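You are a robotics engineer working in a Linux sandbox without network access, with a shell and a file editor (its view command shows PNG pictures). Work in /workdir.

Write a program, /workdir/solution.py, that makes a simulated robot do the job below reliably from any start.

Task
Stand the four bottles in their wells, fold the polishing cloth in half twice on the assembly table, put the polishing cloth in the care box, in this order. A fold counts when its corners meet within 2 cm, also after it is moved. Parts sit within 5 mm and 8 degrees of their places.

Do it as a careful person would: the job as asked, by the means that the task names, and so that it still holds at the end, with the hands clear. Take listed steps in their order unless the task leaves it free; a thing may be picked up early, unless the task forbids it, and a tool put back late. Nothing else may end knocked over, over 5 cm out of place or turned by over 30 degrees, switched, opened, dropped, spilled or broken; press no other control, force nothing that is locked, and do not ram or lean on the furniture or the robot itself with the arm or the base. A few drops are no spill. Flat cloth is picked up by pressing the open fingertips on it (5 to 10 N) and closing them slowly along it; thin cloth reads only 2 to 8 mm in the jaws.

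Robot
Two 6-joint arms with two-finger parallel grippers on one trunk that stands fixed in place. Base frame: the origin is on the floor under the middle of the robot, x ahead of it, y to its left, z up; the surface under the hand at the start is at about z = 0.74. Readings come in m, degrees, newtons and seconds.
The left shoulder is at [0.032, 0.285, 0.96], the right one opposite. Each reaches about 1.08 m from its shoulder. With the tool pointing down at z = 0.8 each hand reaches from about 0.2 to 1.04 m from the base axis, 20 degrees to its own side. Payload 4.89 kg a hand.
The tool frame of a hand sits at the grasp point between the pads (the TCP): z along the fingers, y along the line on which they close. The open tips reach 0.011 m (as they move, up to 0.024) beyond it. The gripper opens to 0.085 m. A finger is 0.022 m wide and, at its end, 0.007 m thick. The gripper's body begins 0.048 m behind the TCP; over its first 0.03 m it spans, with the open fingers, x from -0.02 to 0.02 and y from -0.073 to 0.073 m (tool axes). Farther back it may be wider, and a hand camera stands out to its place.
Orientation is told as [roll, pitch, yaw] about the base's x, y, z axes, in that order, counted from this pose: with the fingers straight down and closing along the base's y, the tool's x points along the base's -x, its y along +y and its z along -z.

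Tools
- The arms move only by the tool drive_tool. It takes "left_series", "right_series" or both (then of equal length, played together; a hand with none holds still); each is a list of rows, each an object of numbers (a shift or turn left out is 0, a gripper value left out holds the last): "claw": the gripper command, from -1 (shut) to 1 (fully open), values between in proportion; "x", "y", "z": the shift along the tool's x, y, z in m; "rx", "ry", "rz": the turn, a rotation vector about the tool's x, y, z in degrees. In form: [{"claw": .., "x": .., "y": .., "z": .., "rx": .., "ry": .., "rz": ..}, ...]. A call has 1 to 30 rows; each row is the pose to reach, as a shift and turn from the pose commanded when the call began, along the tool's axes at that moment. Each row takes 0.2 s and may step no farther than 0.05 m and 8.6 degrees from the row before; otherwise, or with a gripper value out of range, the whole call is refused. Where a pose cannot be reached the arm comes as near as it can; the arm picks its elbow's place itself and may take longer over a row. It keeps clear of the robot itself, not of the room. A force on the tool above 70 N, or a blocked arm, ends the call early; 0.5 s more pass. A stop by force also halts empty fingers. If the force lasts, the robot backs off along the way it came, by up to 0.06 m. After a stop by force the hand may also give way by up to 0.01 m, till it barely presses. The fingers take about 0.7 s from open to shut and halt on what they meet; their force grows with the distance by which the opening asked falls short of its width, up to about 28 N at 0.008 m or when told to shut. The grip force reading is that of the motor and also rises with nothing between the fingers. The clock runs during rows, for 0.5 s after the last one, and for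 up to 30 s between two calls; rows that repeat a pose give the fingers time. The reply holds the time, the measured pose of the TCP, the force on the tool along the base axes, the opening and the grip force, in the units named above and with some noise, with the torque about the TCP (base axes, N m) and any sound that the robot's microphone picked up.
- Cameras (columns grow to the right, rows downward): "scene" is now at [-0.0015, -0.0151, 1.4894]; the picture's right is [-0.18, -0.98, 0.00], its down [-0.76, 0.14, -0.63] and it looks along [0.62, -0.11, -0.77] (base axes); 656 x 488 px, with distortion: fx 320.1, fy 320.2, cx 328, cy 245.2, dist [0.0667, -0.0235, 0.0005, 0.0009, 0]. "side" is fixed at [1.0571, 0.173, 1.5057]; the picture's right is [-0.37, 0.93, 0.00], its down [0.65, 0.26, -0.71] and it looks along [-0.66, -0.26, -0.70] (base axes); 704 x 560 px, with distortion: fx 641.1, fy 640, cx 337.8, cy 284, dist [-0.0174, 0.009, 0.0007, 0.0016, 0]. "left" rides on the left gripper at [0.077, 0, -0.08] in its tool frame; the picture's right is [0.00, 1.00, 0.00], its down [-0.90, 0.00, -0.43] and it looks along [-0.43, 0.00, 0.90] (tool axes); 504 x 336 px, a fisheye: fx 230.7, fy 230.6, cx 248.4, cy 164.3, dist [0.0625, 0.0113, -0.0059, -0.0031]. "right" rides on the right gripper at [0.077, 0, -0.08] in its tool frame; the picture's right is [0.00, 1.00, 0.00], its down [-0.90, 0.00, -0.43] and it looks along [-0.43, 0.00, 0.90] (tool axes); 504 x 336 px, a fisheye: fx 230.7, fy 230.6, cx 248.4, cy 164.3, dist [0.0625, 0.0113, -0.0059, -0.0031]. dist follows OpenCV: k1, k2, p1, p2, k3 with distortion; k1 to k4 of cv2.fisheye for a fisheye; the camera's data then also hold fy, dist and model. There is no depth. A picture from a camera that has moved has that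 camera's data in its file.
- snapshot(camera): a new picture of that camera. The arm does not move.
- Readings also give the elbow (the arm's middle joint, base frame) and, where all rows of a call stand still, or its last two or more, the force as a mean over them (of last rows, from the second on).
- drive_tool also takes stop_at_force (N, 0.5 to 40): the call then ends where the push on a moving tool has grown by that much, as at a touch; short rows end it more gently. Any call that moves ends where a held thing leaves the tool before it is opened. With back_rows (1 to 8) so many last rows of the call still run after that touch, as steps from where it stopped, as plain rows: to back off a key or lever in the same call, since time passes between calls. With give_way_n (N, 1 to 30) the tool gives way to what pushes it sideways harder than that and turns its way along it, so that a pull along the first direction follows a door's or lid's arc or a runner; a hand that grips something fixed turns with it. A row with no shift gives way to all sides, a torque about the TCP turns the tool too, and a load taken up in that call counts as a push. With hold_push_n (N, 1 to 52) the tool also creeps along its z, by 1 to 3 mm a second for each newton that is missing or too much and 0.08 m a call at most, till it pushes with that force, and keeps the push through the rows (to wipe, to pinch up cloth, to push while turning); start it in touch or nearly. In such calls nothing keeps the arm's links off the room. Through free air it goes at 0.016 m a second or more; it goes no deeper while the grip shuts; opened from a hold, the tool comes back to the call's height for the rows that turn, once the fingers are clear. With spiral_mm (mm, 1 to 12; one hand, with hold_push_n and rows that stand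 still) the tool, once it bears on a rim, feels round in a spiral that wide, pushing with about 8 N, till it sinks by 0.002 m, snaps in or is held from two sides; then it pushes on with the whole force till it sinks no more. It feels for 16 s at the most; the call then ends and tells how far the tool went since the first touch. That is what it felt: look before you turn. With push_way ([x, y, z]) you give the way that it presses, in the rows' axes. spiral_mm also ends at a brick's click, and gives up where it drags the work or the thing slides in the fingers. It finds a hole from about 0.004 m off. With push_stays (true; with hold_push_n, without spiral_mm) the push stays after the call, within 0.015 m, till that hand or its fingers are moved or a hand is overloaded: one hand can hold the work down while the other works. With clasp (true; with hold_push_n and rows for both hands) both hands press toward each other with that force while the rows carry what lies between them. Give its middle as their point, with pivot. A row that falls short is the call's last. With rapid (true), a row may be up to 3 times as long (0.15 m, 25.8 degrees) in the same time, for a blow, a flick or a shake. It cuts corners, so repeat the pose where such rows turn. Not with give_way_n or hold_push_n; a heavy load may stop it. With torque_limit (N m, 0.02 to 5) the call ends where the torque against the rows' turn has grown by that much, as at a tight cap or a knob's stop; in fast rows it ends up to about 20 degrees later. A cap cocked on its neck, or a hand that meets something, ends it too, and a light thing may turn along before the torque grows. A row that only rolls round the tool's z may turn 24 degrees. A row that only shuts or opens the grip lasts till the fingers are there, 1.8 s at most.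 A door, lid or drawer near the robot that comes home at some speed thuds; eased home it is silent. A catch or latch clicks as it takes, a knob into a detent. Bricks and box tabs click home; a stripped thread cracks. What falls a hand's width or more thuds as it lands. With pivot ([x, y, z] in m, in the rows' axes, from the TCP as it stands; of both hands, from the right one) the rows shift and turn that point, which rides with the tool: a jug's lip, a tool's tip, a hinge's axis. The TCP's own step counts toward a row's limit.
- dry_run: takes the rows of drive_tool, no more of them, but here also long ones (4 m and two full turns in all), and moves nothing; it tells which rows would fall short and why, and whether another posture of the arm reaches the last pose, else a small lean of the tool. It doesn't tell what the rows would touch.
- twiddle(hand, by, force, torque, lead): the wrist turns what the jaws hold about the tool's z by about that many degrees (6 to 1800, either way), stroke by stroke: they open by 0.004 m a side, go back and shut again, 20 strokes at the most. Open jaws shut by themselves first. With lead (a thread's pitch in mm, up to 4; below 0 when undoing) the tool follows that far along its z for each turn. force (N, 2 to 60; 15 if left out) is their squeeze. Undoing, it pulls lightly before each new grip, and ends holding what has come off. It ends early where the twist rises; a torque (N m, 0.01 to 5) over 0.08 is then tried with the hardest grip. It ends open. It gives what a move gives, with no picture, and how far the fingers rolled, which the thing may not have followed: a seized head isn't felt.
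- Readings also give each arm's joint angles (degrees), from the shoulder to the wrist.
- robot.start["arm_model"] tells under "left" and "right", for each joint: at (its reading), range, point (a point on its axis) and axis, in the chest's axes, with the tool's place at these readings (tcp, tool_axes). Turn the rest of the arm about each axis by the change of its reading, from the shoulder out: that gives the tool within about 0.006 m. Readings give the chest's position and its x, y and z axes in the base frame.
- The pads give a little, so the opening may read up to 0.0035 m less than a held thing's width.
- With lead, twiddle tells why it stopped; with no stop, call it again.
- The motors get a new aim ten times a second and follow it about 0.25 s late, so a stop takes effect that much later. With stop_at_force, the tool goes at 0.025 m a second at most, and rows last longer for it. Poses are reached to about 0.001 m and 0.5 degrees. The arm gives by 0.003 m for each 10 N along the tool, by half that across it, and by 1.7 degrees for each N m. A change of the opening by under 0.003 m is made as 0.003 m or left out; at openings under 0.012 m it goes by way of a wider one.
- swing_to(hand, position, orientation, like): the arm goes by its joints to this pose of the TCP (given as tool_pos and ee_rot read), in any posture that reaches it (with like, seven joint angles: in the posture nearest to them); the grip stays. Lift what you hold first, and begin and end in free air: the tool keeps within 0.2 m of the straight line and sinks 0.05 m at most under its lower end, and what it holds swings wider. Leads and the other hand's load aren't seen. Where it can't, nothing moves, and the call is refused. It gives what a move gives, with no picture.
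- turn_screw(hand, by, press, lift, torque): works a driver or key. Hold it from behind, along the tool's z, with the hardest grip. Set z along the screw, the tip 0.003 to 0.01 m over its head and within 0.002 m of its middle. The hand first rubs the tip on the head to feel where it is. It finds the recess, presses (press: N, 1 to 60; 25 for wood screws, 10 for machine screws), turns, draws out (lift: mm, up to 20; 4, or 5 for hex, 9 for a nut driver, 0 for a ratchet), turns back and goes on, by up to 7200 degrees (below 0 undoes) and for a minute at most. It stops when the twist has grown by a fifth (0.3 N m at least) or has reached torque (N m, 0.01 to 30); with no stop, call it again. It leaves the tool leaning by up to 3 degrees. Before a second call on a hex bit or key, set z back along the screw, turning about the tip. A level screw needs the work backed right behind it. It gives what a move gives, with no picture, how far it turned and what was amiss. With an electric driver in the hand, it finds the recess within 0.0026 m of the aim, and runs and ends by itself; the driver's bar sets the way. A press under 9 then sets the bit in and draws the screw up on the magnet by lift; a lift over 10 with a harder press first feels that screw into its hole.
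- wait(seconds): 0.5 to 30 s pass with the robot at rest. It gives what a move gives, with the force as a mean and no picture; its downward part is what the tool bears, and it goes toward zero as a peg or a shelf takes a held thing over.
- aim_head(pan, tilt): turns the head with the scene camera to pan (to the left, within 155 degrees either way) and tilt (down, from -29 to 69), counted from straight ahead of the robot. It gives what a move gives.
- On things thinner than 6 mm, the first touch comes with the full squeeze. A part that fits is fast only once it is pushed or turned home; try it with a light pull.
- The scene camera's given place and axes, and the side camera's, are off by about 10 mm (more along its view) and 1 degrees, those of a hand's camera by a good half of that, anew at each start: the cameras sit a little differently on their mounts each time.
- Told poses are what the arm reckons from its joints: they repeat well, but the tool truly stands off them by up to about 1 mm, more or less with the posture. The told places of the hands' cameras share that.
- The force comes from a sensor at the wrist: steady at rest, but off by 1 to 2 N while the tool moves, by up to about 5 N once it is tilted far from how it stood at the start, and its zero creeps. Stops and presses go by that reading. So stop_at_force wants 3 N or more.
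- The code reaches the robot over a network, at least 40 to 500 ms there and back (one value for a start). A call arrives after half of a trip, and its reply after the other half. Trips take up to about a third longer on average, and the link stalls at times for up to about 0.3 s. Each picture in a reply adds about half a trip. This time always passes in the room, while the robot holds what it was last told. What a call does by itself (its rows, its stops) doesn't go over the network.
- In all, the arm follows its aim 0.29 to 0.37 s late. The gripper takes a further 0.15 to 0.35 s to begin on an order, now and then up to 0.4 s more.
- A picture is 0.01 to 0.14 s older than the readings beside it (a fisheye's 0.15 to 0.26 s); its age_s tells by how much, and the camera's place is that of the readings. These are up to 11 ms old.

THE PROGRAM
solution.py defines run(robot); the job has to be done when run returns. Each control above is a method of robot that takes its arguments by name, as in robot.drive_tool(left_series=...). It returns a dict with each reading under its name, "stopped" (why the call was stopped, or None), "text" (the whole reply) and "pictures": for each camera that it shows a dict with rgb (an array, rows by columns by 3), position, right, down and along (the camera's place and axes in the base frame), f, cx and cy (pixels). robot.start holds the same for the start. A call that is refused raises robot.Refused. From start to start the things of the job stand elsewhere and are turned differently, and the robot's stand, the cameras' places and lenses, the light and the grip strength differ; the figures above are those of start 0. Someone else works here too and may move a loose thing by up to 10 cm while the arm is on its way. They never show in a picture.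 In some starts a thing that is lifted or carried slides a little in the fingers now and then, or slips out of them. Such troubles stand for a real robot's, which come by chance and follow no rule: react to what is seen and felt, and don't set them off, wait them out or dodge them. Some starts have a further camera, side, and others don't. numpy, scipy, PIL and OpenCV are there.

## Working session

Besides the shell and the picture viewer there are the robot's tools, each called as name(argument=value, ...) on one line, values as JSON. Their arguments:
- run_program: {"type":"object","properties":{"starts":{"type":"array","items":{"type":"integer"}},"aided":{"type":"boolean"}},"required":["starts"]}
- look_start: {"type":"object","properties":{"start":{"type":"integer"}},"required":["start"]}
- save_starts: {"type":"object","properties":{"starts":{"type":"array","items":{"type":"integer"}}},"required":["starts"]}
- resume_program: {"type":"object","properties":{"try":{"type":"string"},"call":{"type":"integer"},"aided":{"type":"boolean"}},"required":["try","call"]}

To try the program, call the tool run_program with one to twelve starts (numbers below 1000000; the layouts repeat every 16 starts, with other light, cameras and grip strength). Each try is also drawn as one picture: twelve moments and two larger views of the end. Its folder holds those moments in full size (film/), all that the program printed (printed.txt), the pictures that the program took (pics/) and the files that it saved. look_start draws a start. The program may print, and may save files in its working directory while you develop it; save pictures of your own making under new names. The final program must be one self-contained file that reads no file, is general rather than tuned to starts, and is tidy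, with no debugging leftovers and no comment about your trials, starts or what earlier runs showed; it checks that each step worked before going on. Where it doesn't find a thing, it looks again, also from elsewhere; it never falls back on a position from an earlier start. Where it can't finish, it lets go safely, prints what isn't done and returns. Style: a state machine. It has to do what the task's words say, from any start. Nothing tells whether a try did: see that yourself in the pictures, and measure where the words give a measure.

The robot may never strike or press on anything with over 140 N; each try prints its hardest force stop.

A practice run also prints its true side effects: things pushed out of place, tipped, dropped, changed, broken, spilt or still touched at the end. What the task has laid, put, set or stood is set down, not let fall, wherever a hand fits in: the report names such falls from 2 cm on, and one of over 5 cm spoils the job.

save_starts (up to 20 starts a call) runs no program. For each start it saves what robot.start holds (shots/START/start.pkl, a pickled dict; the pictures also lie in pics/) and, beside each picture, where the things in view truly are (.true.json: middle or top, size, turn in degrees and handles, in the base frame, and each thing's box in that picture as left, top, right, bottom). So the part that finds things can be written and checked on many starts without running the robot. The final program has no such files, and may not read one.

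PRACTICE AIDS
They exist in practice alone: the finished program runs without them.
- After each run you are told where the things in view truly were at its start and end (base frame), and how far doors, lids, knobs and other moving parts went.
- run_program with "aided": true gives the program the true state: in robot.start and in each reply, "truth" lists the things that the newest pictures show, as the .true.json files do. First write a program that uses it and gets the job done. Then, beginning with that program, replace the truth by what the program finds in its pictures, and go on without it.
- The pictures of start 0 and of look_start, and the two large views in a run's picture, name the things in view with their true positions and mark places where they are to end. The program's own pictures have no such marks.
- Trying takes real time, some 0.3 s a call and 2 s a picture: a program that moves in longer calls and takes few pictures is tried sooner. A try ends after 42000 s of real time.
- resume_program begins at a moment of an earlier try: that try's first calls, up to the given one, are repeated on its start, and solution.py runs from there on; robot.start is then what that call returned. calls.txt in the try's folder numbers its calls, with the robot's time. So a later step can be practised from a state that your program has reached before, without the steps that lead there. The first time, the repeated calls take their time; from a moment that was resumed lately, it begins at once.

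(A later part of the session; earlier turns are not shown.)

```bash
cd /workdir; wc -l src/*.py; ls runs | tail -12; cat dev/hooks.py
```

```text
   163 src/10_geometry.py
   117 src/20_gripper.py
    72 src/30_shot.py
   355 src/40_bottles.py
   188 src/50_box.py
   108 src/55_cloth.py
   193 src/60_motion.py
   216 src/70_plan.py
   130 src/75_clothplan.py
   314 src/80_job.py
   328 src/85_clothjob.py
    73 src/99_run.py
  2257 total
067_start58
068_start58
069_start58
070_start58
071_start39
071_start40
071_start41
071_start43
071_start46
071_start47
071_start49
071_start52


# ======== dev hooks
import pickle, time, traceback
np.set_printoptions(precision=4, suppress=True, linewidth=250)
_N = [0]; _CALLS = [0]
def _truth(rig, name):
    for t in rig.reply.get('truth', []) or []:
        if t['name'].startswith(name): return t
class _Spy:
    def __init__(s, r): s.r = r; s.start = r.start; s.Refused = r.Refused
    def __getattr__(s, n):
        f = getattr(s.r, n)
        def g(**k):
            _CALLS[0] += 1; return f(**k)
        return g
_init = Rig.__init__
Rig.__init__ = lambda self, robot: _init(self, _Spy(robot))
def _picture(self, arm):
    r = self.robot.snapshot(camera=arm.name); p = r['pictures'][arm.name]; _N[0] += 1
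    if r.get('truth') is not None: self.reply['truth'] = r['truth']
    pickle.dump((p, r.get('truth'), {k: v for k, v in self.reply.items() if k not in ('pictures', 'arm_model')}, {a.name: f for a, f in self.fix.items()}, {a.name: f for a, f in self.tint.items()}), open('p%03d_%s.pkl' % (_N[0], arm.name), 'wb'))
    return p
Rig.picture = _picture
def _hands(rig, arms): return ' '.join('%s(%.0f %.0f %.0f)F(%.1f %.1f %.1f)w%.1f' % (a.name[0], *((rig.pose(a)[0] - [0, 0, .74]) * 1000), *rig.force(a), rig.width(a) * 1000) for a in arms)
_play = Rig.play
_VERB = [False]; _SQ = [False]
def _dplay(self, steps, **o):
    s = _play(self, steps, **o)
    if _SQ[0]: print('      sq', _hands(self, steps), _cloth(self), (_truth(self, 'polishing cloth') or {}).get('centre'), (_truth(self, 'care box') or {}).get('top'))
    if s or o or _VERB[0]: print('      play', o, _hands(self, steps), (s or '')[:70])
    return s
Rig.play = _dplay
def _cloth(rig):
    t = _truth(rig, 'polishing cloth')
    if not t: return ''
    c = np.array(t['own_corners'])
    return 'CLOTH %s open %.2f top %.3f' % (' '.join('(%.0f %.0f %.0f)' % tuple((p - [0, 0, 0.74]) * 1000) for p in c), t['lies_open'], t['top_z'])
def _rel(job, tag=''):
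    t = _truth(job.rig, 'polishing cloth')
    if not t: return
    c = np.array(t['own_corners']) * 1000
    half = max(np.linalg.norm((c[a] - c[b])[:2]) for a in range(4) for b in range(a)) > 120
    pairs = [(a, b) for a in range(4) for b in range(4) if a != b and np.linalg.norm((c[a] - c[b])[:2]) < 120 and (c[a, 2], a) > (c[b, 2], b)]
    low = np.argsort(c[:, 2])
    show = sorted(pairs, key=lambda p: -c[p[0], 1]) if half else [(a, low[0]) for a in low[:0:-1]]
    print('  ==', tag, *['c%d-c%d %s' % (a, b, (c[a] - c[b]).round()) for a, b in show], 'max %.0f' % max([0] + [np.linalg.norm((c[a] - c[b])[:2]) for a, b in pairs]), _cloth(job.rig))
_T0 = time.time()
_FOUND = [None]; _fh = find_held
def find_held(v, g):
    _FOUND[0] = _fh(v, g); return _FOUND[0]
def _wrap(cls, name, state):
    f = getattr(cls, name)
    @functools.wraps(f)
    def g(self, *a, **k):
        if state: print('[%5.0f real, t %5.1f, call %d, pic %d] %s %s' % (time.time() - _T0, self.rig.reply['time_s'], _CALLS[0], _N[0], name, self.kind.name if self.kind and 'bottle' in name else ''), flush=True)
        _VERB[0] = False
        if state and name not in ('finish', 'free_hands', 'put_bottle_back', 'put_cloth_down') and (time.time() - _T0 > 7000 or name == 'drag_cloth' and _NODRAG): print('   DEV STOP'); return self.finish
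        if state: _SQ[0] = name == 'square_cloth'
        try: r = f(self, *a, **k)
        finally:
            _VERB[0] = False
            if name == 'lay_down' and self.folds == 2: _rel(self)
            if name == 'fold': _rel(self, 'fold%d' % self.folds)
            if name in ('pinch', 'carry', 'release'): print('    %s call %d pic %d' % (name, _CALLS[0], _N[0]), _hands(self.rig, self.pinching), _cloth(self.rig))
        if name == 'look_over_table':
            print('   box', self.room.box.origin, '%.1f' % self.room.box.yaw, *['| %s %s t%.0f m%.2f' % (n, b.middle, b.tilt, b.match) for n, b in self.room.bottles.items()])
        if name == 'choose_bottle' and r.__name__ == 'take_bottle': print('   ', self.kind.name, 'slant', self.grasp.slant, 'merit %.3f w %.3f' % (self.grasp.merit, self.grasp.width), self.grasp.pose[0], to_rpy(self.grasp.pose[1]).round())
        if name == 'check_hold':
            t = _truth(self.rig, self.kind.name + ' bottle'); b = from_tool(self.held, self.rig.pose(RIGHT)); fd = _FOUND[0]
            print('    hold pic %d' % _N[0], 'found-planned', ((fd.foot - self.grasp.held.foot) * 1000).round(1), '%.1f deg m%.2f' % (angle(fd.axis, self.grasp.held.axis), fd.match), 'ADOPTED' if fd is self.held else '', 'w %.4f' % self.rig.width(RIGHT), ('err', ((b.middle - t['centre']) * 1000).round(1), t['tilt'], round(b.tilt, 1)) if t else '')
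        if name == 'make_room': print('    slid', self.kind.name, _truth(self.rig, self.kind.name + ' bottle'))
        if name == 'check_well': print('     m%.2f' % self.room.bottles[self.kind.name].match)
        if name == 'lies_in_box': print('    rect', (np.array(cv2.minAreaRect(self.outline.ring[:, :2].astype(np.float32))[1]) * 1000).round(), 'area %.4f outside %.4f' % (self.outline.area, self.room.box.outside(self.outline.ring).max()), r); _rel(self, 'box')
        if name == 'inspect_cloth':
            print('    seen', None if self.corners is None else (' '.join('(%.0f %.0f)' % tuple(p[:2] * 1000) for p in self.corners), (sides_of(self.corners) * 1000).round()), 'area %.4f' % self.outline.area, _cloth(self.rig))
        if name == 'fold': print('    lower', [(c[:2] * 1000).round() for c, _ in self.lower])
        return r
    setattr(cls, name, g)
_HELP = ['check_hold', 'lower_into_well', 'pinch', 'carry', 'release', 'lay_down', 'fold', 'look_at_cloth', 'look_over_table', 'lies_in_box', 'look_into_box']
for _n in {n for c in Job.__mro__ if c not in (object, Handling) for n, v in vars(c).items() if callable(v) and not n.startswith('_') and v.__code__.co_argcount == 1} | set(_HELP):
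    _wrap(Job, _n, _n not in _HELP)
MOST_TROUBLES = 3; _NODRAG = True
```

```bash
cd /workdir; cat src/75_clothplan.py src/85_clothjob.py
```

```text
# ---------------------------------------------------------------- planning with the cloth

AHEAD, LEFTWARD = heading(0), heading(90)
SIDES = {LEFT: LEFTWARD, RIGHT: -LEFTWARD}
TIP_OPENING = 0.046
# The hands' way as they draw the hanging cloth out: ahead of its later middle, and up.
LAYING = [(-0.235, 1.05), (-0.18, 0.975), (-0.07, 0.875), (0.06, 0.79), (0.115, 0.772)]
# The cloth's depth and width after no, one and two folds.
SHAPES = [(0.314, 0.318), (0.158, 0.32), (0.162, 0.158)]
# The leading fingertip's way in a fold: its share of the way, its height, and how far the fingers point back.
RISING = [(0.06, 0.038, 0), (0.25, 0.093, 10), (0.5, 0.117, 20)]
SINKING = [(0.75, 0.082, 32), (0.86, 0.052, 39), (0.95, 0.02, 42), (1.0, 0.0, 42)]
# Its way out from under the flap: onward, up, and how far the fingers point back.
LEAVING = [(0.055, 0.006, 34), (0.065, 0.06, 20)]
# A fingertip's way as it draws the folded cloth off the table: outward and up. Then in the box: leftward of the middle and up.
PEELING = [(0.015, 0.04, 5), (0.05, 0.085, 30)]
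STOWING = [(0.16, 0.075, 35), (0.09, 0.075, 35), (0.04, 0.07, 35), (0.0, 0.06, 30), (-0.03, 0.042, 20)]
# One hand's way as it draws the cloth out by a tip: along the way, from the middle of the folding place, and up.
DRAWING = [(-0.27, 1.22), (-0.22, 1.12), (-0.1, 0.98), (0.06, 0.84), (0.21, 0.775)]
# With the open cloth's middle nearer than this, the wrists would come too near the trunk in the first fold.
NEAREST_MIDDLE = 0.555
PIN_LEAN, SINK_STEP = 10, 0.012
# Allowances on each hand's aim in the first and the second fold: ahead and leftward.
AIMS = [{LEFT: (-0.001, 0.008), RIGHT: (-0.009, 0.005)}, {LEFT: (0.002, 0.006)}]
# Where less cloth than this is left between the pinch and the lower corner, the flap in the fingers is the longer.
FREE_LENGTH = 0.283


class Pinch:
    """How an edge of so many layers is pinched, and how it is laid down again.

    The fingers close from this width, inset from the corner. The leading fingertip later comes to rest at the height
    pin, with a flap of cloth beyond it that falls flat as the fingers open."""

    def __init__(self, width, lean, inset, thickness, flap, pin, opening):
        self.width, self.lean, self.inset, self.thickness = width, lean, inset, thickness
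        self.flap, self.pin, self.opening = flap, pin, opening


PINCHES = [Pinch(width=0.046, lean=5, inset=0.047, thickness=(0.0015, 0.0095), flap=0.032, pin=0.014, opening=0.05),
           Pinch(width=0.048, lean=8, inset=0.06, thickness=(0.005, 0.017), flap=0.050, pin=0.024, opening=0.06),
           Pinch(width=0.054, lean=13, inset=0.088, thickness=(0.008, 0.03), flap=0.044, pin=0.024, opening=0.058)]


def folds_of(corners):
    """The number of folds that fits an oblong of this size; None if none does."""
    for folds, shape in enumerate(SHAPES):
        if corners is not None and np.abs(sides_of(corners) - 2 * list(shape)).max() < 0.024:
            return folds
    return None


def finger_pose(point, out, camera, lean, width):
    """The pose in which the fingers close along out, with the outer one's tip at the point and, by lean, the lower."""
    along = np.cross(UP, out)
    frame = turn(along, lean) @ down_frame(along * np.sign(along @ camera))
    return point - tip_reach(width) * frame[:, 2] - width / 2 * np.sign(frame[:, 1] @ out) * frame[:, 1], frame


def edge_pose(point, out, camera, pinch):
    """The pose that presses one fingertip on the table just outside an edge, and the other on the cloth."""
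    tip = at(point + 0.005 * out, TABLE + 0.007 * math.sin(math.radians(pinch.lean)) - 0.004)
    return finger_pose(tip, out, camera, pinch.lean, pinch.width)


def tip_pose(room, arm, tip, outward):
    """The pose in which the arm pinches a tip and can then turn it outward; None if there is none."""
    spot = tip.point - 0.018 * tip.out
    floor = room.support(spot + finger_points(TIP_OPENING)[:, [1]] * np.cross(UP, tip.out))
    position = at(spot, np.nan_to_num(floor, nan=TABLE).max() + tip_reach(TIP_OPENING) - 0.001)
    for swing in (0, 10, -10, 20, -20, 30, -30):
        frame = down_frame(turn(UP, swing) @ tip.out)
        twist = arm.roll(position, frame) - arm.roll(position, down_frame(outward))
        if arm.reaches(position, frame) and arm.reaches(position + 0.1 * UP, frame, 0.004) and abs(twist) < 150 \
                and clearance(room, arm, (position + 0.006 * UP, frame), TIP_OPENING, cloth=False) > 0.002:
            return position, frame
    return None


def choose_tips(room, outline):
    """A tip for each hand: the two that are most likely to be the ends of one edge of the cloth."""
    tips, best = outline.tips()[:7], (2.2, None)
    for a in tips:
        for b in tips:
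            span = np.linalg.norm(a.point - b.point)
            side = unit(a.point - b.point)
            merit = min(a.sharpness, 1.05) + min(b.sharpness, 1.05) + 3 * span + 0.1 * side[1] + 0.02 * (a.point + b.point)[0]
            if 0.15 < span < CLOTH + 0.012 and side[1] > -0.1 and merit > best[0]:
                poses = {LEFT: tip_pose(room, LEFT, a, LEFTWARD), RIGHT: tip_pose(room, RIGHT, b, -LEFTWARD)}
                if None not in poses.values() and np.linalg.norm(poses[LEFT][0] - poses[RIGHT][0]) > 0.15:
                    best = merit, {LEFT: a, RIGHT: b}
    return best[1]


def bare_table(room):
    points = room.grid.points(TABLE)
    return room.table & (room.clutter == 0) & (room.board.off_board(points) > 0.004) & (room.box.outside(points) > 0.06)


def folding_place(room):
    """The middle of a bare part of the table where both arms reach the open cloth, in line with the box if it can be."""
    roomy = ndimage.minimum_filter(bare_table(room), int((CLOTH + 0.065) / room.grid.cell), mode="constant")
    spots = room.grid.points(0.0)[roomy]
    if not len(spots):
        raise Trouble("no room on the table to spread the cloth")
    cost = np.linalg.norm((spots - room.box.floor - CLOTH / 4 * AHEAD) * [2, 1, 0], axis=1)
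    cost += 10 * np.maximum(NEAREST_MIDDLE - spots[:, 0], 0)
    for arm, side in SIDES.items():
        cost += 10 * np.maximum(np.linalg.norm((spots + 0.16 * AHEAD + 0.11 * side - arm.base)[:, :2], axis=1) - 0.86, 0)
    return spots[np.argmin(cost)]


def hanging_pose(arm, position, roll):
    """A pose for a hand from which the cloth hangs; the higher it is, the more its fingers point outward."""
    outward = unit((position - arm.base) * [1, 1, 0])
    return position, arm.rolled(position, unit(max(0.0, position[2] - 0.85) / 0.37 * outward - UP), roll)


def drawing_way(room, arm, roll):
    """The poses in which one hand draws the hanging cloth out near the folding place; None if there is no room."""
    place, bare = folding_place(room), ndimage.distance_transform_edt(bare_table(room)) * room.grid.cell
    options = [(np.linalg.norm(shift) + 0.15 * abs(heading(way)[0]), place + shift, heading(way))
               for shift in Grid((0, 0), 0.18, 0.03).points(0.0).reshape(-1, 3) for way in range(-180, 180, 30)]
    for _, middle, way in sorted(options, key=lambda option: option[0]):
        spots = np.array([at(middle + along * way, z) for along, z in DRAWING])
        if room.at(bare, np.vstack([spots, spots[-1] + 0.04 * way])).min() > 0.09:
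            poses = [hanging_pose(arm, spot, roll) for spot in spots]
            if all(arm.reaches(*pose, spare=0.03) for pose in poses):
                return poses
    return None
class ClothStates(BottleStates):

    def find_cloth(self):
        """Look over the whole table for the cloth."""
        rig, room = self.rig, self.room
        for looks in FIRST_LOOKS:
            self.glide(looks, OPEN)
            shots = [rig.shot(arm) for arm in looks]
            room.map_table(shots)
            room.map_cloth(shots)
            if room.cloth_middle() is not None:
                self.cloth_at = room.cloth_middle()
                return self.inspect_cloth
        raise Trouble("the cloth is not seen")

    def look_at_cloth(self):
        """Both hands look down on the cloth, each from its own side."""
        rig, room = self.rig, self.room
        for _ in range(3):
            self.glide({arm: within_reach(arm, at(self.cloth_at + 0.1 * side, 0.99), down_frame(side))
                        for arm, side in SIDES.items()}, OPEN)
            outline = Outline([rig.shot(arm) for arm in SIDES], TABLE + 0.004, self.cloth_at, 0.36, room.others(None))
            aimed, self.cloth_at = self.cloth_at, outline.middle
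            if np.linalg.norm(outline.middle - aimed) < 0.04:
                break
        return outline

    def inspect_cloth(self):
        """Judge from the cloth's outline what is to be done with it next."""
        room = self.room
        self.outline = self.look_at_cloth()
        self.corners = self.outline.oblong(AHEAD)
        folds = folds_of(self.corners)
        on_table = (room.support(self.outline.ring) == TABLE).mean() > 0.97
        if on_table and folds in (0, self.folds) and self.fold_is_true(folds):
            self.folds = folds
            return (self.first_fold, self.second_fold, self.check_box)[folds]
        return self.start_over(layered=bool(folds or self.folds))

    def start_over(self, layered):
        """The state that opens the cloth out again. Where corners lie on each other, one hand must part them first."""
        self.folds, self.lower, self.layered = 0, [], layered
        self.tries["spread"] += 1
        return self.drag_cloth if layered or self.tries["spread"] > 2 else self.spread_cloth

    def fold_is_true(self, folds):
        """Whether, by the outline, the corners just laid over meet those that were seen beneath them."""
        lower, self.lower, errors = self.lower, [], [0.0]
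        for corner, toward in lower:
            offsets = self.corners - corner
            near = np.argmin(np.linalg.norm(offsets, axis=1))
            spine = max((offsets[near - 1], offsets[(near + 1) % 4]), key=lambda offset: offset @ toward)
            errors.append(np.linalg.norm(offsets[near]))
            errors.append(2 * (spine @ toward - SHAPES[folds][folds - 1]) if folds else 0.0)
        return max(errors) < 0.03

    def pinch(self, poses, newtons):
        """Press the open fingertips down at these poses and close them. Gives what each hand then holds."""
        rig = self.rig
        idle = {arm: rig.force(arm)[2] for arm in poses}
        rig.go({arm: [(position + 0.016 * UP, frame)] for arm, (position, frame) in poses.items()})
        rig.move({arm: [pose] for arm, pose in poses.items()}, step=0.008)
        rig.press({arm: idle[arm] + newtons for arm in poses})
        self.pinching = list(poses)
        rig.grip({arm: 0.0 for arm in poses}, lift=0.0012)
        return {arm: rig.width(arm) for arm in poses}

    def carry(self, ways, **options):
        """Move hands that hold the cloth, and check that they still do."""
        self.rig.go(ways, **options)
        if min(self.rig.width(arm) for arm in ways) < 0.0012:
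            raise Trouble("the cloth has left the fingers")

    def release(self, opening, rise=0.0):
        rig, arms = self.rig, self.pinching
        rig.grip({arm: opening for arm in arms}, lift=rise)
        self.pinching = []
        rig.go({arm: [rig.shifted(arm, 0.09 * UP)] for arm in arms})

    def pinch_tips(self, tips, outward):
        """Look at each tip from close by, then pinch it. False if the cloth no longer lies as it did."""
        rig, room = self.rig, self.room
        poses = {arm: tip_pose(room, arm, tip, outward[arm]) for arm, tip in tips.items()}
        self.glide({arm: (position + 0.075 * UP, frame) for arm, (position, frame) in poses.items()}, TIP_OPENING)
        for arm, tip in tips.items():
            floor = poses[arm][0][2] - tip_reach(TIP_OPENING)
            near = [t for t in Outline([rig.shot(arm)], floor + 0.007, tip.point, 0.15, room.others(None)).tips()
                    if np.linalg.norm(t.point - tip.point) < 0.025 and angle(t.out, tip.out) < 40]
            poses[arm] = tip_pose(room, arm, near[0], outward[arm]) if near else None
            if poses[arm] is None:
                return False
        if min(self.pinch(poses, 4.0).values()) < 0.0012:
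            raise Trouble("a tip of the cloth was missed")
        return True

    def pinch_top_layer(self, arm, tip):
        """Pinch up the top layer alone, a little way in from a tip, with a light touch."""
        rig, width = self.rig, 0.03
        frame = tip_pose(self.room, arm, tip, tip.out)[1]
        self.glide({arm: (at(tip.point - 0.035 * tip.out, TABLE + 0.06 + tip_reach(width)), frame)}, width)
        idle = rig.force(arm)[2]
        rig.move({arm: [rig.shifted(arm, -0.063 * UP)]}, step=0.004, stop_at_force=3)
        for _ in range(4):
            excess = rig.force(arm)[2] - idle - 2.0
            if abs(excess) < 0.5:
                break
            rig.move({arm: [rig.shifted(arm, np.clip(excess / 1000, -0.003, 0.003) * UP)]}, pause=1)
        self.pinching = [arm]
        rig.grip({arm: 0.0}, lift=tip_reach(0.0) - tip_reach(width))

    def spread_cloth(self):
        """Take two neighbouring corners, let the cloth hang from them, and draw it out flat on the table."""
        rig = self.rig
        tips = choose_tips(self.room, self.outline)
        if tips is None:
            return self.drag_cloth
        if not self.pinch_tips(tips, SIDES):
            return self.inspect_cloth
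        place = folding_place(self.room)
        span = np.linalg.norm(rig.told[LEFT][0] - rig.told[RIGHT][0])
        start, rise = (rig.told[LEFT][0] + rig.told[RIGHT][0]) / 2, 0.1 * UP
        hang, swing = at(place - 0.24 * AHEAD, 1.09), wrap(90 - bearing(rig.told[LEFT][0] - rig.told[RIGHT][0]))
        ways = {}
        for arm, side in SIDES.items():
            position, frame = rig.told[arm]
            twist = wrap(bearing(side) - bearing(frame[:, 0]))
            ways[arm] = [(position + rise, frame)] + [
                (start + rise + (hang - start - rise) * [s, s, math.sqrt(s)] + turn(UP, s * swing) @ (position - start) * 0.98,
                 turn(UP, s * twist) @ frame) for s in (0.25, 0.5, 0.75, 1.0)]
        self.carry(ways)
        rig.move({arm: [(hang + (CLOTH / 2 - 0.005) * side, down_frame(side))] for arm, side in SIDES.items()},
                 step=0.005, stop_at_force=3)
        span = np.linalg.norm(rig.told[LEFT][0] - rig.told[RIGHT][0])
        self.carry({arm: [(at(place + x * AHEAD + span / 2 * side, z), down_frame(side)) for x, z in LAYING]
                    for arm, side in SIDES.items()})
        self.release(0.04, rise=0.004)
        self.cloth_at = place
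        return self.inspect_cloth

    def drag_cloth(self):
        """Lift the cloth by one tip, so that it falls open, and draw it out over the folding place."""
        rig, room, middle = self.rig, self.room, self.outline.middle
        options = []
        loose = self.layered * (LEFTWARD - AHEAD)
        for tip in sorted(self.outline.tips(),
                          key=lambda tip: -tip.sharpness - 4 * np.linalg.norm(tip.point - middle) - tip.out @ loose):
            for arm in SIDES:
                pose = tip_pose(room, arm, tip, tip.out)
                way = pose and drawing_way(room, arm, arm.roll(*pose))
                if way:
                    options.append((arm, tip, way))
                    break
        if not options:
            raise Trouble("no tip of the cloth is within reach")
        arm, tip, way = options[self.tries["drag"] // 2 % len(options)]
        self.tries["drag"] += 1
        self.glide({other: PARK[other] for other in SIDES if other is not arm})
        if self.layered:
            self.pinch_top_layer(arm, tip)
        elif not self.pinch_tips({arm: tip}, {arm: tip.out}):
            return self.inspect_cloth
        position, roll = rig.told[arm][0], arm.roll(*rig.told[arm])
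        self.carry({arm: [within_reach(arm, *hanging_pose(arm, at(position, z), roll)) for z in (0.85, 1.0, way[0][0][2])]
                    + way[:1]}, pause=4)
        self.carry({arm: way[1:]})
        self.release(0.04, rise=0.004)
        self.cloth_at, self.tries["spread"] = (way[0][0] + way[-1][0]) * [0.5, 0.5, 0], 0
        return self.inspect_cloth

    def find_corner(self, arm, near, a, b, reach):
        """The outline that this hand sees, and in it the corner of the edges that face a and b, or None."""
        outline = Outline([self.rig.shot(arm)], TABLE + 0.004 + 0.003 * self.folds, near, 0.15)
        corner, blunt = outline.corner(near, unit(a + b), reach)
        if blunt > 0.022:
            return outline, None
        return outline, outline.square(corner, a, b) if self.folds else corner

    def pinch_edge(self, ends, out):
        """Pinch the edge that faces out, each arm near the corner given to it, with its camera toward that corner.

        False if the cloth no longer lies as it did."""
        rig, pinch = self.rig, PINCHES[self.folds]
        self.glide({arm: (position + 0.045 * UP, frame) for arm, (corner, side) in ends.items()
                    for position, frame in [edge_pose(corner - pinch.inset * side, out, side, pinch)]}, pinch.width)
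        poses = {}
        self.tries["edge"] += 1
        for arm, (corner, side) in ends.items():
            outline, seen = self.find_corner(arm, corner, out, side, 0.018)
            if seen is None and self.tries["edge"] < 3:
                return False
            spot = (corner if seen is None else seen) - pinch.inset * side
            point = outline.edge(spot, out)
            poses[arm] = edge_pose(spot if point is None else point, out, side, pinch)
        self.tries["edge"] = 0
        for width in self.pinch(poses, 7.0).values():
            if not pinch.thickness[0] < width < pinch.thickness[1]:
                raise Trouble("the fingers have not all the layers of the cloth's edge")
        return True

    def lay_down(self, pins, out, lean):
        """Keep each outer fingertip on its pin's place while the other finger opens and lets the flap unfold."""
        rig, pinch = self.rig, PINCHES[self.folds]
        for _ in range(3):
            steps = {}
            for arm, (point, side) in pins.items():
                widths = [rig.width(arm), *np.linspace(max(0.013, rig.width(arm) + 0.004), pinch.opening, 7)]
                steps[arm] = [(*finger_pose(point, out, side, lean, width), asked)
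                              for width, asked in zip(widths + widths[-1:], widths[1:] + 2 * widths[-1:])]
            if not rig.play(steps):
                break
        self.pinching = []

    def fold(self, hands, toward):
        """Lay the edge that faces toward over the one opposite.

        Each hand has the corner that it carries, the corner that this is to meet, and the side that they are on."""
        rig, pinch = self.rig, PINCHES[self.folds]
        if not all(arm.reaches(*edge_pose(upper - pinch.inset * side, toward, side, pinch), spare=0.002)
                   for arm, (upper, _, side) in hands.items()):
            return self.start_over(layered=self.folds > 0)
        if not self.pinch_edge({arm: (upper, side) for arm, (upper, _, side) in hands.items()}, toward):
            return self.inspect_cloth
        starts = {arm: rig.told[arm][0] for arm in hands}
        lowers = {arm: lower for arm, (_, lower, _) in hands.items()}

        def pin(arm):
            aim = lowers[arm] + at(AIMS[self.folds][arm], 0.0)
            flap = pinch.flap + np.clip(1.8 * (FREE_LENGTH - (starts[arm] - lowers[arm]) @ toward), 0.0, 0.02)
            return at(aim + flap * toward - pinch.inset * hands[arm][2], TABLE + pinch.pin)

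        def pose(arm, point, lean):
            return finger_pose(point, -toward, hands[arm][2], lean, rig.width(arm))

        def arc(marks, level):
            return {arm: [pose(arm, at(starts[arm] + share * (pin(arm) - starts[arm]), level + z), lean)
                          for share, z, lean in marks] for arm in hands}

        self.carry(arc(RISING, TABLE), pause=1)
        for arm, (_, lower, side) in hands.items():
            seen = self.find_corner(arm, lower, -toward, side, 0.045)[1]
            lowers[arm] = lower if seen is None else seen
        self.carry(arc(SINKING, TABLE + pinch.pin), step=SINK_STEP)
        self.lay_down({arm: (pin(arm), hands[arm][2]) for arm in hands}, -toward, SINKING[-1][2])
        rig.go({arm: [pose(arm, pin(arm) - x * toward + z * UP, lean) for x, z, lean in LEAVING] for arm in hands}, step=0.02)
        self.folds, self.tries["spread"] = self.folds + 1, 0
        self.lower = [(lower, toward) for lower in lowers.values()]
        self.cloth_at = self.cloth_at - CLOTH / 4 * toward
        return self.inspect_cloth

    def first_fold(self):
        """Both hands bring the far edge onto the near one.

        The upper layer is set a little to the left, as it will be the inner one of the second fold."""
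        near_right, far_right, far_left, near_left = self.corners
        left = unit(far_left + near_left - far_right - near_right)
        return self.fold({LEFT: (far_left, near_left, left), RIGHT: (far_right, near_right, -left)}, np.cross(left, UP))

    def second_fold(self):
        """The left hand brings the right edge onto the left one, so that the new crease faces the box."""
        near_right, _, _, near_left = self.corners
        right = unit(near_right - near_left)
        self.glide({RIGHT: PARK[RIGHT]})
        return self.fold({LEFT: (near_right, near_left, np.cross(right, UP))}, right)

    def check_box(self):
        """Before the cloth is taken up, see that the box and the bottles are where they were."""
        self.glide({LEFT: PARK[LEFT]})
        return self.stow_cloth if self.bottles_stand(self.look_into_box()) else self.choose_bottle

    def look_into_box(self):
        return self.look(RIGHT, self.room.box.point(-0.12, 0, 0), 1.08)

    def stow_cloth(self):
        """Pinch the middle of the last crease and draw the cloth, low and flat, over the rim onto the floor of the box."""
        rig, box, pinch = self.rig, self.room.box, PINCHES[2]
        near_right, far_right, _, _ = self.corners
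        ahead = unit(far_right - near_right)
        right = np.cross(ahead, UP)
        if not self.pinch_edge({RIGHT: (near_right, -ahead)}, right):
            return self.inspect_cloth
        start, width, (ahead_in_box, left) = rig.told[RIGHT][0], rig.width(RIGHT), box.axes.T[:2]
        middle = box.floor + 0.005 * ahead_in_box
        self.carry({RIGHT: [finger_pose(at(start + x * right, TABLE + z), -right, -ahead, lean, width)
                            for x, z, lean in PEELING]
                    + [finger_pose(middle + y * left + z * UP, left, -ahead_in_box, lean, width)
                       for y, z, lean in STOWING]}, step=0.03)
        pin = middle + (pinch.flap - CLOTH / 4) * left + pinch.pin * UP
        self.carry({RIGHT: [finger_pose(pin, left, -ahead_in_box, PIN_LEAN, width)]}, step=SINK_STEP)
        self.lay_down({RIGHT: (pin, -ahead_in_box)}, left, PIN_LEAN)
        rig.go({RIGHT: [rig.shifted(RIGHT, 0.09 * UP)]})
        self.cloth_at = box.floor * [1, 1, 0]
        return self.square_cloth

    def lies_in_box(self, shot):
        """Whether the shot shows the cloth within the box, at the size that two folds give it."""
        room = self.room
        self.outline = Outline([shot], BOX_FLOOR + 0.012, self.cloth_at, 0.3, room.others(None))
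        size = np.array(cv2.minAreaRect(self.outline.ring[:, :2].astype(np.float32))[1])
        return (room.box.outside(self.outline.ring).max() < 0.003 and np.abs(size - CLOTH / 2).max() < 0.025
                and self.outline.area > 0.85 * size.prod())

    def square_cloth(self):
        """Slide the cloth's loose corners gently against the box's wall, to even them."""
        rig, box = self.rig, self.room.box
        if not self.lies_in_box(self.look_into_box()):
            return self.inspect_cloth
        ring = box.local(self.outline.ring)
        left = ring[ring[:, 0] < ring[:, 0].min() + 0.05, 1].max()
        near = ring[ring[:, 1] > left - 0.05, 0].min()
        frames = [turn(box.axes[:, 1], lean) @ down_frame(-box.axes[:, 0]) for lean in (0, -10, -20)]

        def pose(x, y, z):
            poses = [(box.point(x, y, BOX_FLOOR + z) - tip_reach(0.0) * frame[:, 2], frame) for frame in frames]
            return next((pose for pose in poses if RIGHT.reaches(*pose)), poses[-1])

        start, end = (near + 0.04, left - 0.035), (near + 0.04, BOX_HALF_WIDTH - 0.026)
        self.glide({RIGHT: pose(*start, 0.05)}, 0.0)
        rig.go({RIGHT: [pose(*start, 0.015), pose(*end, 0.015)]}, step=0.008, pause=1)
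        rig.go({RIGHT: [pose(*end, 0.05)]})
        return self.check_result

    def check_result(self):
        """See that the cloth lies folded within the box, and the bottles still stand in their wells."""
        shot = self.look_into_box()
        self.stowed = self.lies_in_box(shot)
        if not self.bottles_stand(shot):
            return self.choose_bottle
        return self.finish if self.stowed else self.inspect_cloth
```

```bash
cd /workdir; cat src/60_motion.py src/99_run.py
```

```text
# ---------------------------------------------------------------- the arms

class Arm:
    """The kinematics of one arm; the left one is the mirror image of the right."""

    UPPER, FORE, OFFSET, LINK, HAND = 0.425, 0.392, 0.127, 0.1, 0.242

    def __init__(self, name):
        self.name = name
        self.flip = np.ones(3) if name == "right" else MIRROR
        self.base = np.array([0.06, -0.42, 0.96]) * self.flip

    def _wrist(self, position, z):
        centre = position - self.HAND * z
        out = (centre - self.base) * self.flip
        swing = bearing(out) - math.degrees(math.asin(min(1.0, self.OFFSET / max(np.hypot(*out[:2]), 1e-6))))
        across = heading(swing + 90) * self.flip
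        return centre, across, unit(np.cross(z * self.flip, across * self.flip)) * self.flip

    def roll(self, position, frame):
        """The angle of the last joint."""
        link = self._wrist(position, frame[:, 2])[2]
        return math.degrees(math.atan2(np.cross(-link, frame[:, 0]) @ frame[:, 2], -link @ frame[:, 0]))

    def rolled(self, position, z, roll):
        """The tool frame along z in which the last joint has this angle."""
        x = turn(z, roll) @ -self._wrist(position, z)[2]
        return np.column_stack([x, np.cross(z, x), z])

    def reaches(self, position, frame, spare=0.012):
        """Whether the arm takes this pose within its joints' ranges, clear of the trunk and of itself."""
        centre, across, link = self._wrist(position, frame[:, 2])
        end = centre - self.LINK * link - self.OFFSET * across
        bent, from_trunk = frame[:, 2] @ across, min(math.hypot(*centre[:2]), math.hypot(*end[:2]))
        least = 0.22 if frame[2, 2] < -0.85 else 0.27
        return (least < np.linalg.norm(end - self.base) < self.UPPER + self.FORE - spare and abs(bent) < 0.93
                and abs(self.roll(position, frame)) < 168 and from_trunk > 0.14
                and link[2] < (0.9 if from_trunk > 0.3 else 0.7)
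                and (bent > -0.78 or self._off_forearm(position + HAND_CORNERS @ frame.T, end) > 0.082))

    def _off_forearm(self, points, end):
        """The least distance of the points from the middle line of the forearm that ends there."""
        span = np.linalg.norm(end - self.base)
        inward = (self.base - end) / span
        bend = math.acos(np.clip((span ** 2 + self.FORE ** 2 - self.UPPER ** 2) / (2 * span * self.FORE), -1, 1))
        forearm = math.cos(bend) * inward + math.sin(bend) * unit(UP - inward[2] * inward)
        offsets = points - end
        return np.linalg.norm(offsets - np.clip(offsets @ forearm, 0, self.FORE)[:, None] * forearm, axis=1).min()

    def links(self, position, frame):
        """Points on the wrist and the end of the forearm."""
        centre, across, link = self._wrist(position, frame[:, 2])
        corner = centre - self.LINK * link
        return np.vstack([centre + WRIST_DRUM @ frame_about(link).T, corner + FOREARM_DRUM @ frame_about(across).T])


LEFT, RIGHT = Arm("left"), Arm("right")
WRIST_DRUM, FOREARM_DRUM = drum(0.046, (-0.15, 0.06), 0.03, 10), drum(0.05, (-0.19, 0.0), 0.03, 10)
HAND_CORNERS = np.array([[0, side * y, z] for side in (1, -1) for y, z in ((0.05, 0.01), (0.073, -0.045), (0.069, -0.095))]
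                        + [[0.09, 0, -0.08], [0.1, 0, -0.11], [-0.062, 0, -0.11], [0, 0, -0.06], [0, 0, 0]])
HAND_BODY = np.vstack(palm_parts(0.012) + [
    drum(0.042, (-0.3, -0.1), 0.025, 12), block((-0.062, -0.04), (-0.02, 0.02), (-0.135, -0.088), 0.012),
    CAMERA_AT + block((-0.02, 0.02), (-0.018, 0.018), (-0.035, 0.004), 0.012) @ CAMERA_AXES.T])


@functools.lru_cache(maxsize=None)
def finger_points(width):
    return np.vstack(finger_parts(width, 0.011))


def between(arm, start, goal, step, turn_step):
    """Poses from start to goal, in small steps that keep the last joint within its range."""
    (p0, r0), (p1, r1) = start, goal
    spin = Rotation.from_matrix(r0.T @ r1).as_rotvec()
    roll0, roll1 = arm.roll(p0, r0), arm.roll(p1, r1)
    swing = Rotation.from_matrix(turn_onto(r0[:, 2], r1[:, 2])).as_rotvec()

    def direct(s):
        return p0 + s * (p1 - p0), r0 @ Rotation.from_rotvec(s * spin).as_matrix()

    def by_roll(s):
        p = p0 + s * (p1 - p0)
        return p, arm.rolled(p, Rotation.from_rotvec(s * swing).apply(r0[:, 2]), roll0 + s * (roll1 - roll0))

    way = by_roll if math.degrees(np.linalg.norm(spin)) > 35 or abs(roll1 - roll0) > 120 else direct
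    probe = [way(s) for s in np.linspace(0, 1, 9)]
    turned = 8 * max(angle_between_frames(a[1], b[1]) for a, b in zip(probe, probe[1:]))
    return way, max(1, math.ceil(np.linalg.norm(p1 - p0) / step), math.ceil(turned / turn_step))


class Trouble(Exception):
    """A step did not go as planned."""


class Rig:
    """Moves the robot, and keeps its last readings and the poses that it was told."""

    def __init__(self, robot):
        self.robot, self.reply = robot, robot.start
        self.told = {arm: self.pose(arm) for arm in (LEFT, RIGHT)}
        self.fix, self.tint = {}, {}

    def pose(self, arm):
        return np.array(self.reply[arm.name + "_tool_pos"]), rpy(*self.reply[arm.name + "_ee_rot"])

    def force(self, arm):
        return np.array(self.reply[arm.name + "_force"])

    def moment(self, arm):
        return np.array(self.reply[arm.name + "_moment"])

    def width(self, arm):
        return self.reply[arm.name + "_gripper_width"]

    def shifted(self, arm, shift):
        return self.told[arm][0] + shift, self.told[arm][1]

    def rest(self, seconds=0.5):
        self.reply = self.robot.wait(seconds=seconds)

    def play(self, steps, **options):
        """Run, for each arm, a list of (position, frame, opening or None). Gives why it was stopped, or None."""
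        turns = [angle_between_frames(self.told[arm][1], pose[1]) for arm, poses in steps.items() for pose in poses]
        most = 30 if max(turns, default=0) < 80 else 20
        for first in range(0, len(next(iter(steps.values()))), most):
            series = {}
            for arm, poses in steps.items():
                origin, axes = self.told[arm]
                series[arm.name + "_series"] = rows = []
                for position, frame, opening in poses[first:first + most]:
                    values = [*(position - origin) @ axes, *Rotation.from_matrix(axes.T @ frame).as_rotvec(degrees=True)]
                    rows.append(dict(zip(("x", "y", "z", "rx", "ry", "rz"), map(float, values))))
                    if opening is not None:
                        rows[-1]["claw"] = float(np.clip(2 * opening / OPEN - 1, -1, 1))
            self.reply = self.robot.drive_tool(**series, **options)
            stopped = self.reply["stopped"]
            for arm, poses in steps.items():
                self.told[arm] = poses[first:first + most][-1][:2]
                if not stopped and np.linalg.norm(self.pose(arm)[0] - self.told[arm][0]) > 0.012:
                    stopped = f"the {arm.name} hand fell short"
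            if stopped:
                self.told.update({arm: self.pose(arm) for arm in steps})
                return stopped
        return None

    def move(self, ways, step=0.045, turn_step=8.0, pause=0, **options):
        """Lead each arm through its waypoints, (position, frame[, opening]), all arms in time with each other."""
        here, steps = {arm: self.told[arm] for arm in ways}, {arm: [] for arm in ways}
        for goals in zip(*ways.values()):
            legs = [between(arm, here[arm], goal[:2], step, turn_step) for arm, goal in zip(ways, goals)]
            count = max(rows for _, rows in legs)
            if len(goals[0]) < 3 or goals[0][2] is None:
                count *= any(not np.allclose(a, b) for arm, goal in zip(ways, goals) for a, b in zip(here[arm], goal))
            for arm, goal, (way, _) in zip(ways, goals, legs):
                steps[arm] += [(*way((i + 1) / count), goal[2] if len(goal) > 2 else None) for i in range(count)]
                here[arm] = goal[:2]
        return self.play({arm: poses + poses[-1:] * pause for arm, poses in steps.items()}, **options)

    def go(self, ways, **options):
        """A move through free air, which nothing should stop."""
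        stopped = self.move(ways, **options)
        if stopped:
            raise Trouble(stopped)

    def trim(self, arm):
        """Take out what is left between the told and the measured pose of a hand at rest in free air."""
        goal, self.told[arm] = self.told[arm], self.pose(arm)
        self.go({arm: [goal]}, pause=1)

    def press(self, forces):
        """Raise or lower hands that touch something till each reads about this upward force."""
        for _ in range(4):
            excess = {arm: self.force(arm)[2] - force for arm, force in forces.items()}
            if max(map(abs, excess.values())) < 2.5:
                break
            self.move({arm: [self.shifted(arm, np.clip(excess[arm] / 2500, -0.002, 0.008) * UP)] for arm in forces})

    def grip(self, openings, lift=0.0):
        """Set these arms' openings, even if something comes loose on the way."""
        goals = {arm: (*self.shifted(arm, lift * UP), opening) for arm, opening in openings.items()}
        for _ in range(3):
            stopped = self.play({arm: [goal] for arm, goal in goals.items()})
            if not stopped:
                return
            if "limit" in stopped:
                raise Trouble(stopped)
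            goals = {arm: (*self.told[arm], opening) for arm, opening in openings.items()}

    def picture(self, arm):
        return self.robot.snapshot(camera=arm.name)["pictures"][arm.name]

    def shot(self, arm, picture=None):
        return Shot(picture or self.picture(arm), self.fix[arm], self.tint[arm], self.width(arm))
class Job(ClothStates):
    """The whole state machine. Each state does one step and gives the next state."""

    def recover(self):
        """Free the hands after a step went wrong, and look at things again."""
        self.free_hands()
        if self.room.box is None:
            return self.calibrate
        return self.find_cloth if all(map(self.placed, KINDS)) and not self.stowed else self.survey

    def free_hands(self):
        """Set down what is held, and take both hands up."""
        rig = self.rig
        rig.rest()
        if self.held is not None and rig.width(RIGHT) > 0.015:
            self.put_bottle_back()
        self.held = None
        if self.pinching:
            self.put_cloth_down()
        for arm in SIDES:
            position, frame = rig.told[arm]
            if position[2] < CRUISE:
                rig.move({arm: [(position + 0.06 * UP, frame), within_reach(arm, at(position, CRUISE + 0.06), frame)]})

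    def put_bottle_back(self):
        """Return the held bottle to where it was taken or, if there is no way there, set it down where it is."""
        rig, (position, frame) = self.rig, self.grasp.pose
        try:
            rig.go({RIGHT: [rig.shifted(RIGHT, 0.04 * UP)]})
            self.travel(RIGHT, (position + 0.04 * UP, frame))
        except Trouble:
            position, frame = at(rig.told[RIGHT][0], TABLE + 0.025), rig.told[RIGHT][1]
        if rig.width(RIGHT) > 0.015:
            rig.move({RIGHT: [(position - 0.004 * UP, frame)]}, step=0.005, stop_at_force=4)
            rig.grip({RIGHT: self.grasp.width})

    def put_cloth_down(self):
        """Lower the hands that still hold the cloth onto what lies beneath them, and open them."""
        rig, room = self.rig, self.room
        ways = {}
        for arm in self.pinching:
            position, frame = rig.told[arm]
            if rig.width(arm) > 0.0012 and position[2] > TABLE + 0.05:
                if room.box.outside(position) < 0.08 or not room.at(ndimage.minimum_filter(room.table, 33), position):
                    position = at(folding_place(room) + 0.09 * SIDES[arm], max(position[2], CRUISE))
                    rig.move({arm: [(at(rig.told[arm][0], position[2]), frame), (position, frame)]})
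                ways[arm] = [(at(position, TABLE + 0.05), frame)]
        if ways:
            rig.move(ways, step=0.02)
        rig.grip({arm: 0.04 for arm in self.pinching}, lift=0.004)
        self.pinching = []

    def finish(self):
        """Leave the hands empty and clear of the table, and tell what is not done."""
        self.free_hands()
        self.rig.move({arm: [(at(self.rig.told[arm][0], 1.05), self.rig.told[arm][1]), pose] for arm, pose in PARK.items()})
        undone = [f"the {kind.name} bottle is not in its well" for kind in KINDS if not self.placed(kind)]
        if not self.stowed:
            undone += ["the cloth is not folded twice"] * (self.folds < 2) + ["the cloth is not in the care box"]
        print("Not done: " + "; ".join(undone) if undone else "Done.")


def run(robot):
    job = Job(robot)
    state, steps, troubles = job.calibrate, 0, 0
    while state != job.finish and steps < MOST_STEPS and troubles < MOST_TROUBLES:
        steps += 1
        try:
            state = state()
        except (Trouble, robot.Refused, ValueError, cv2.error) as trouble:
            print(f"{state.__name__}: {trouble}")
            state, troubles = job.recover, troubles + 1
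    job.finish()
```

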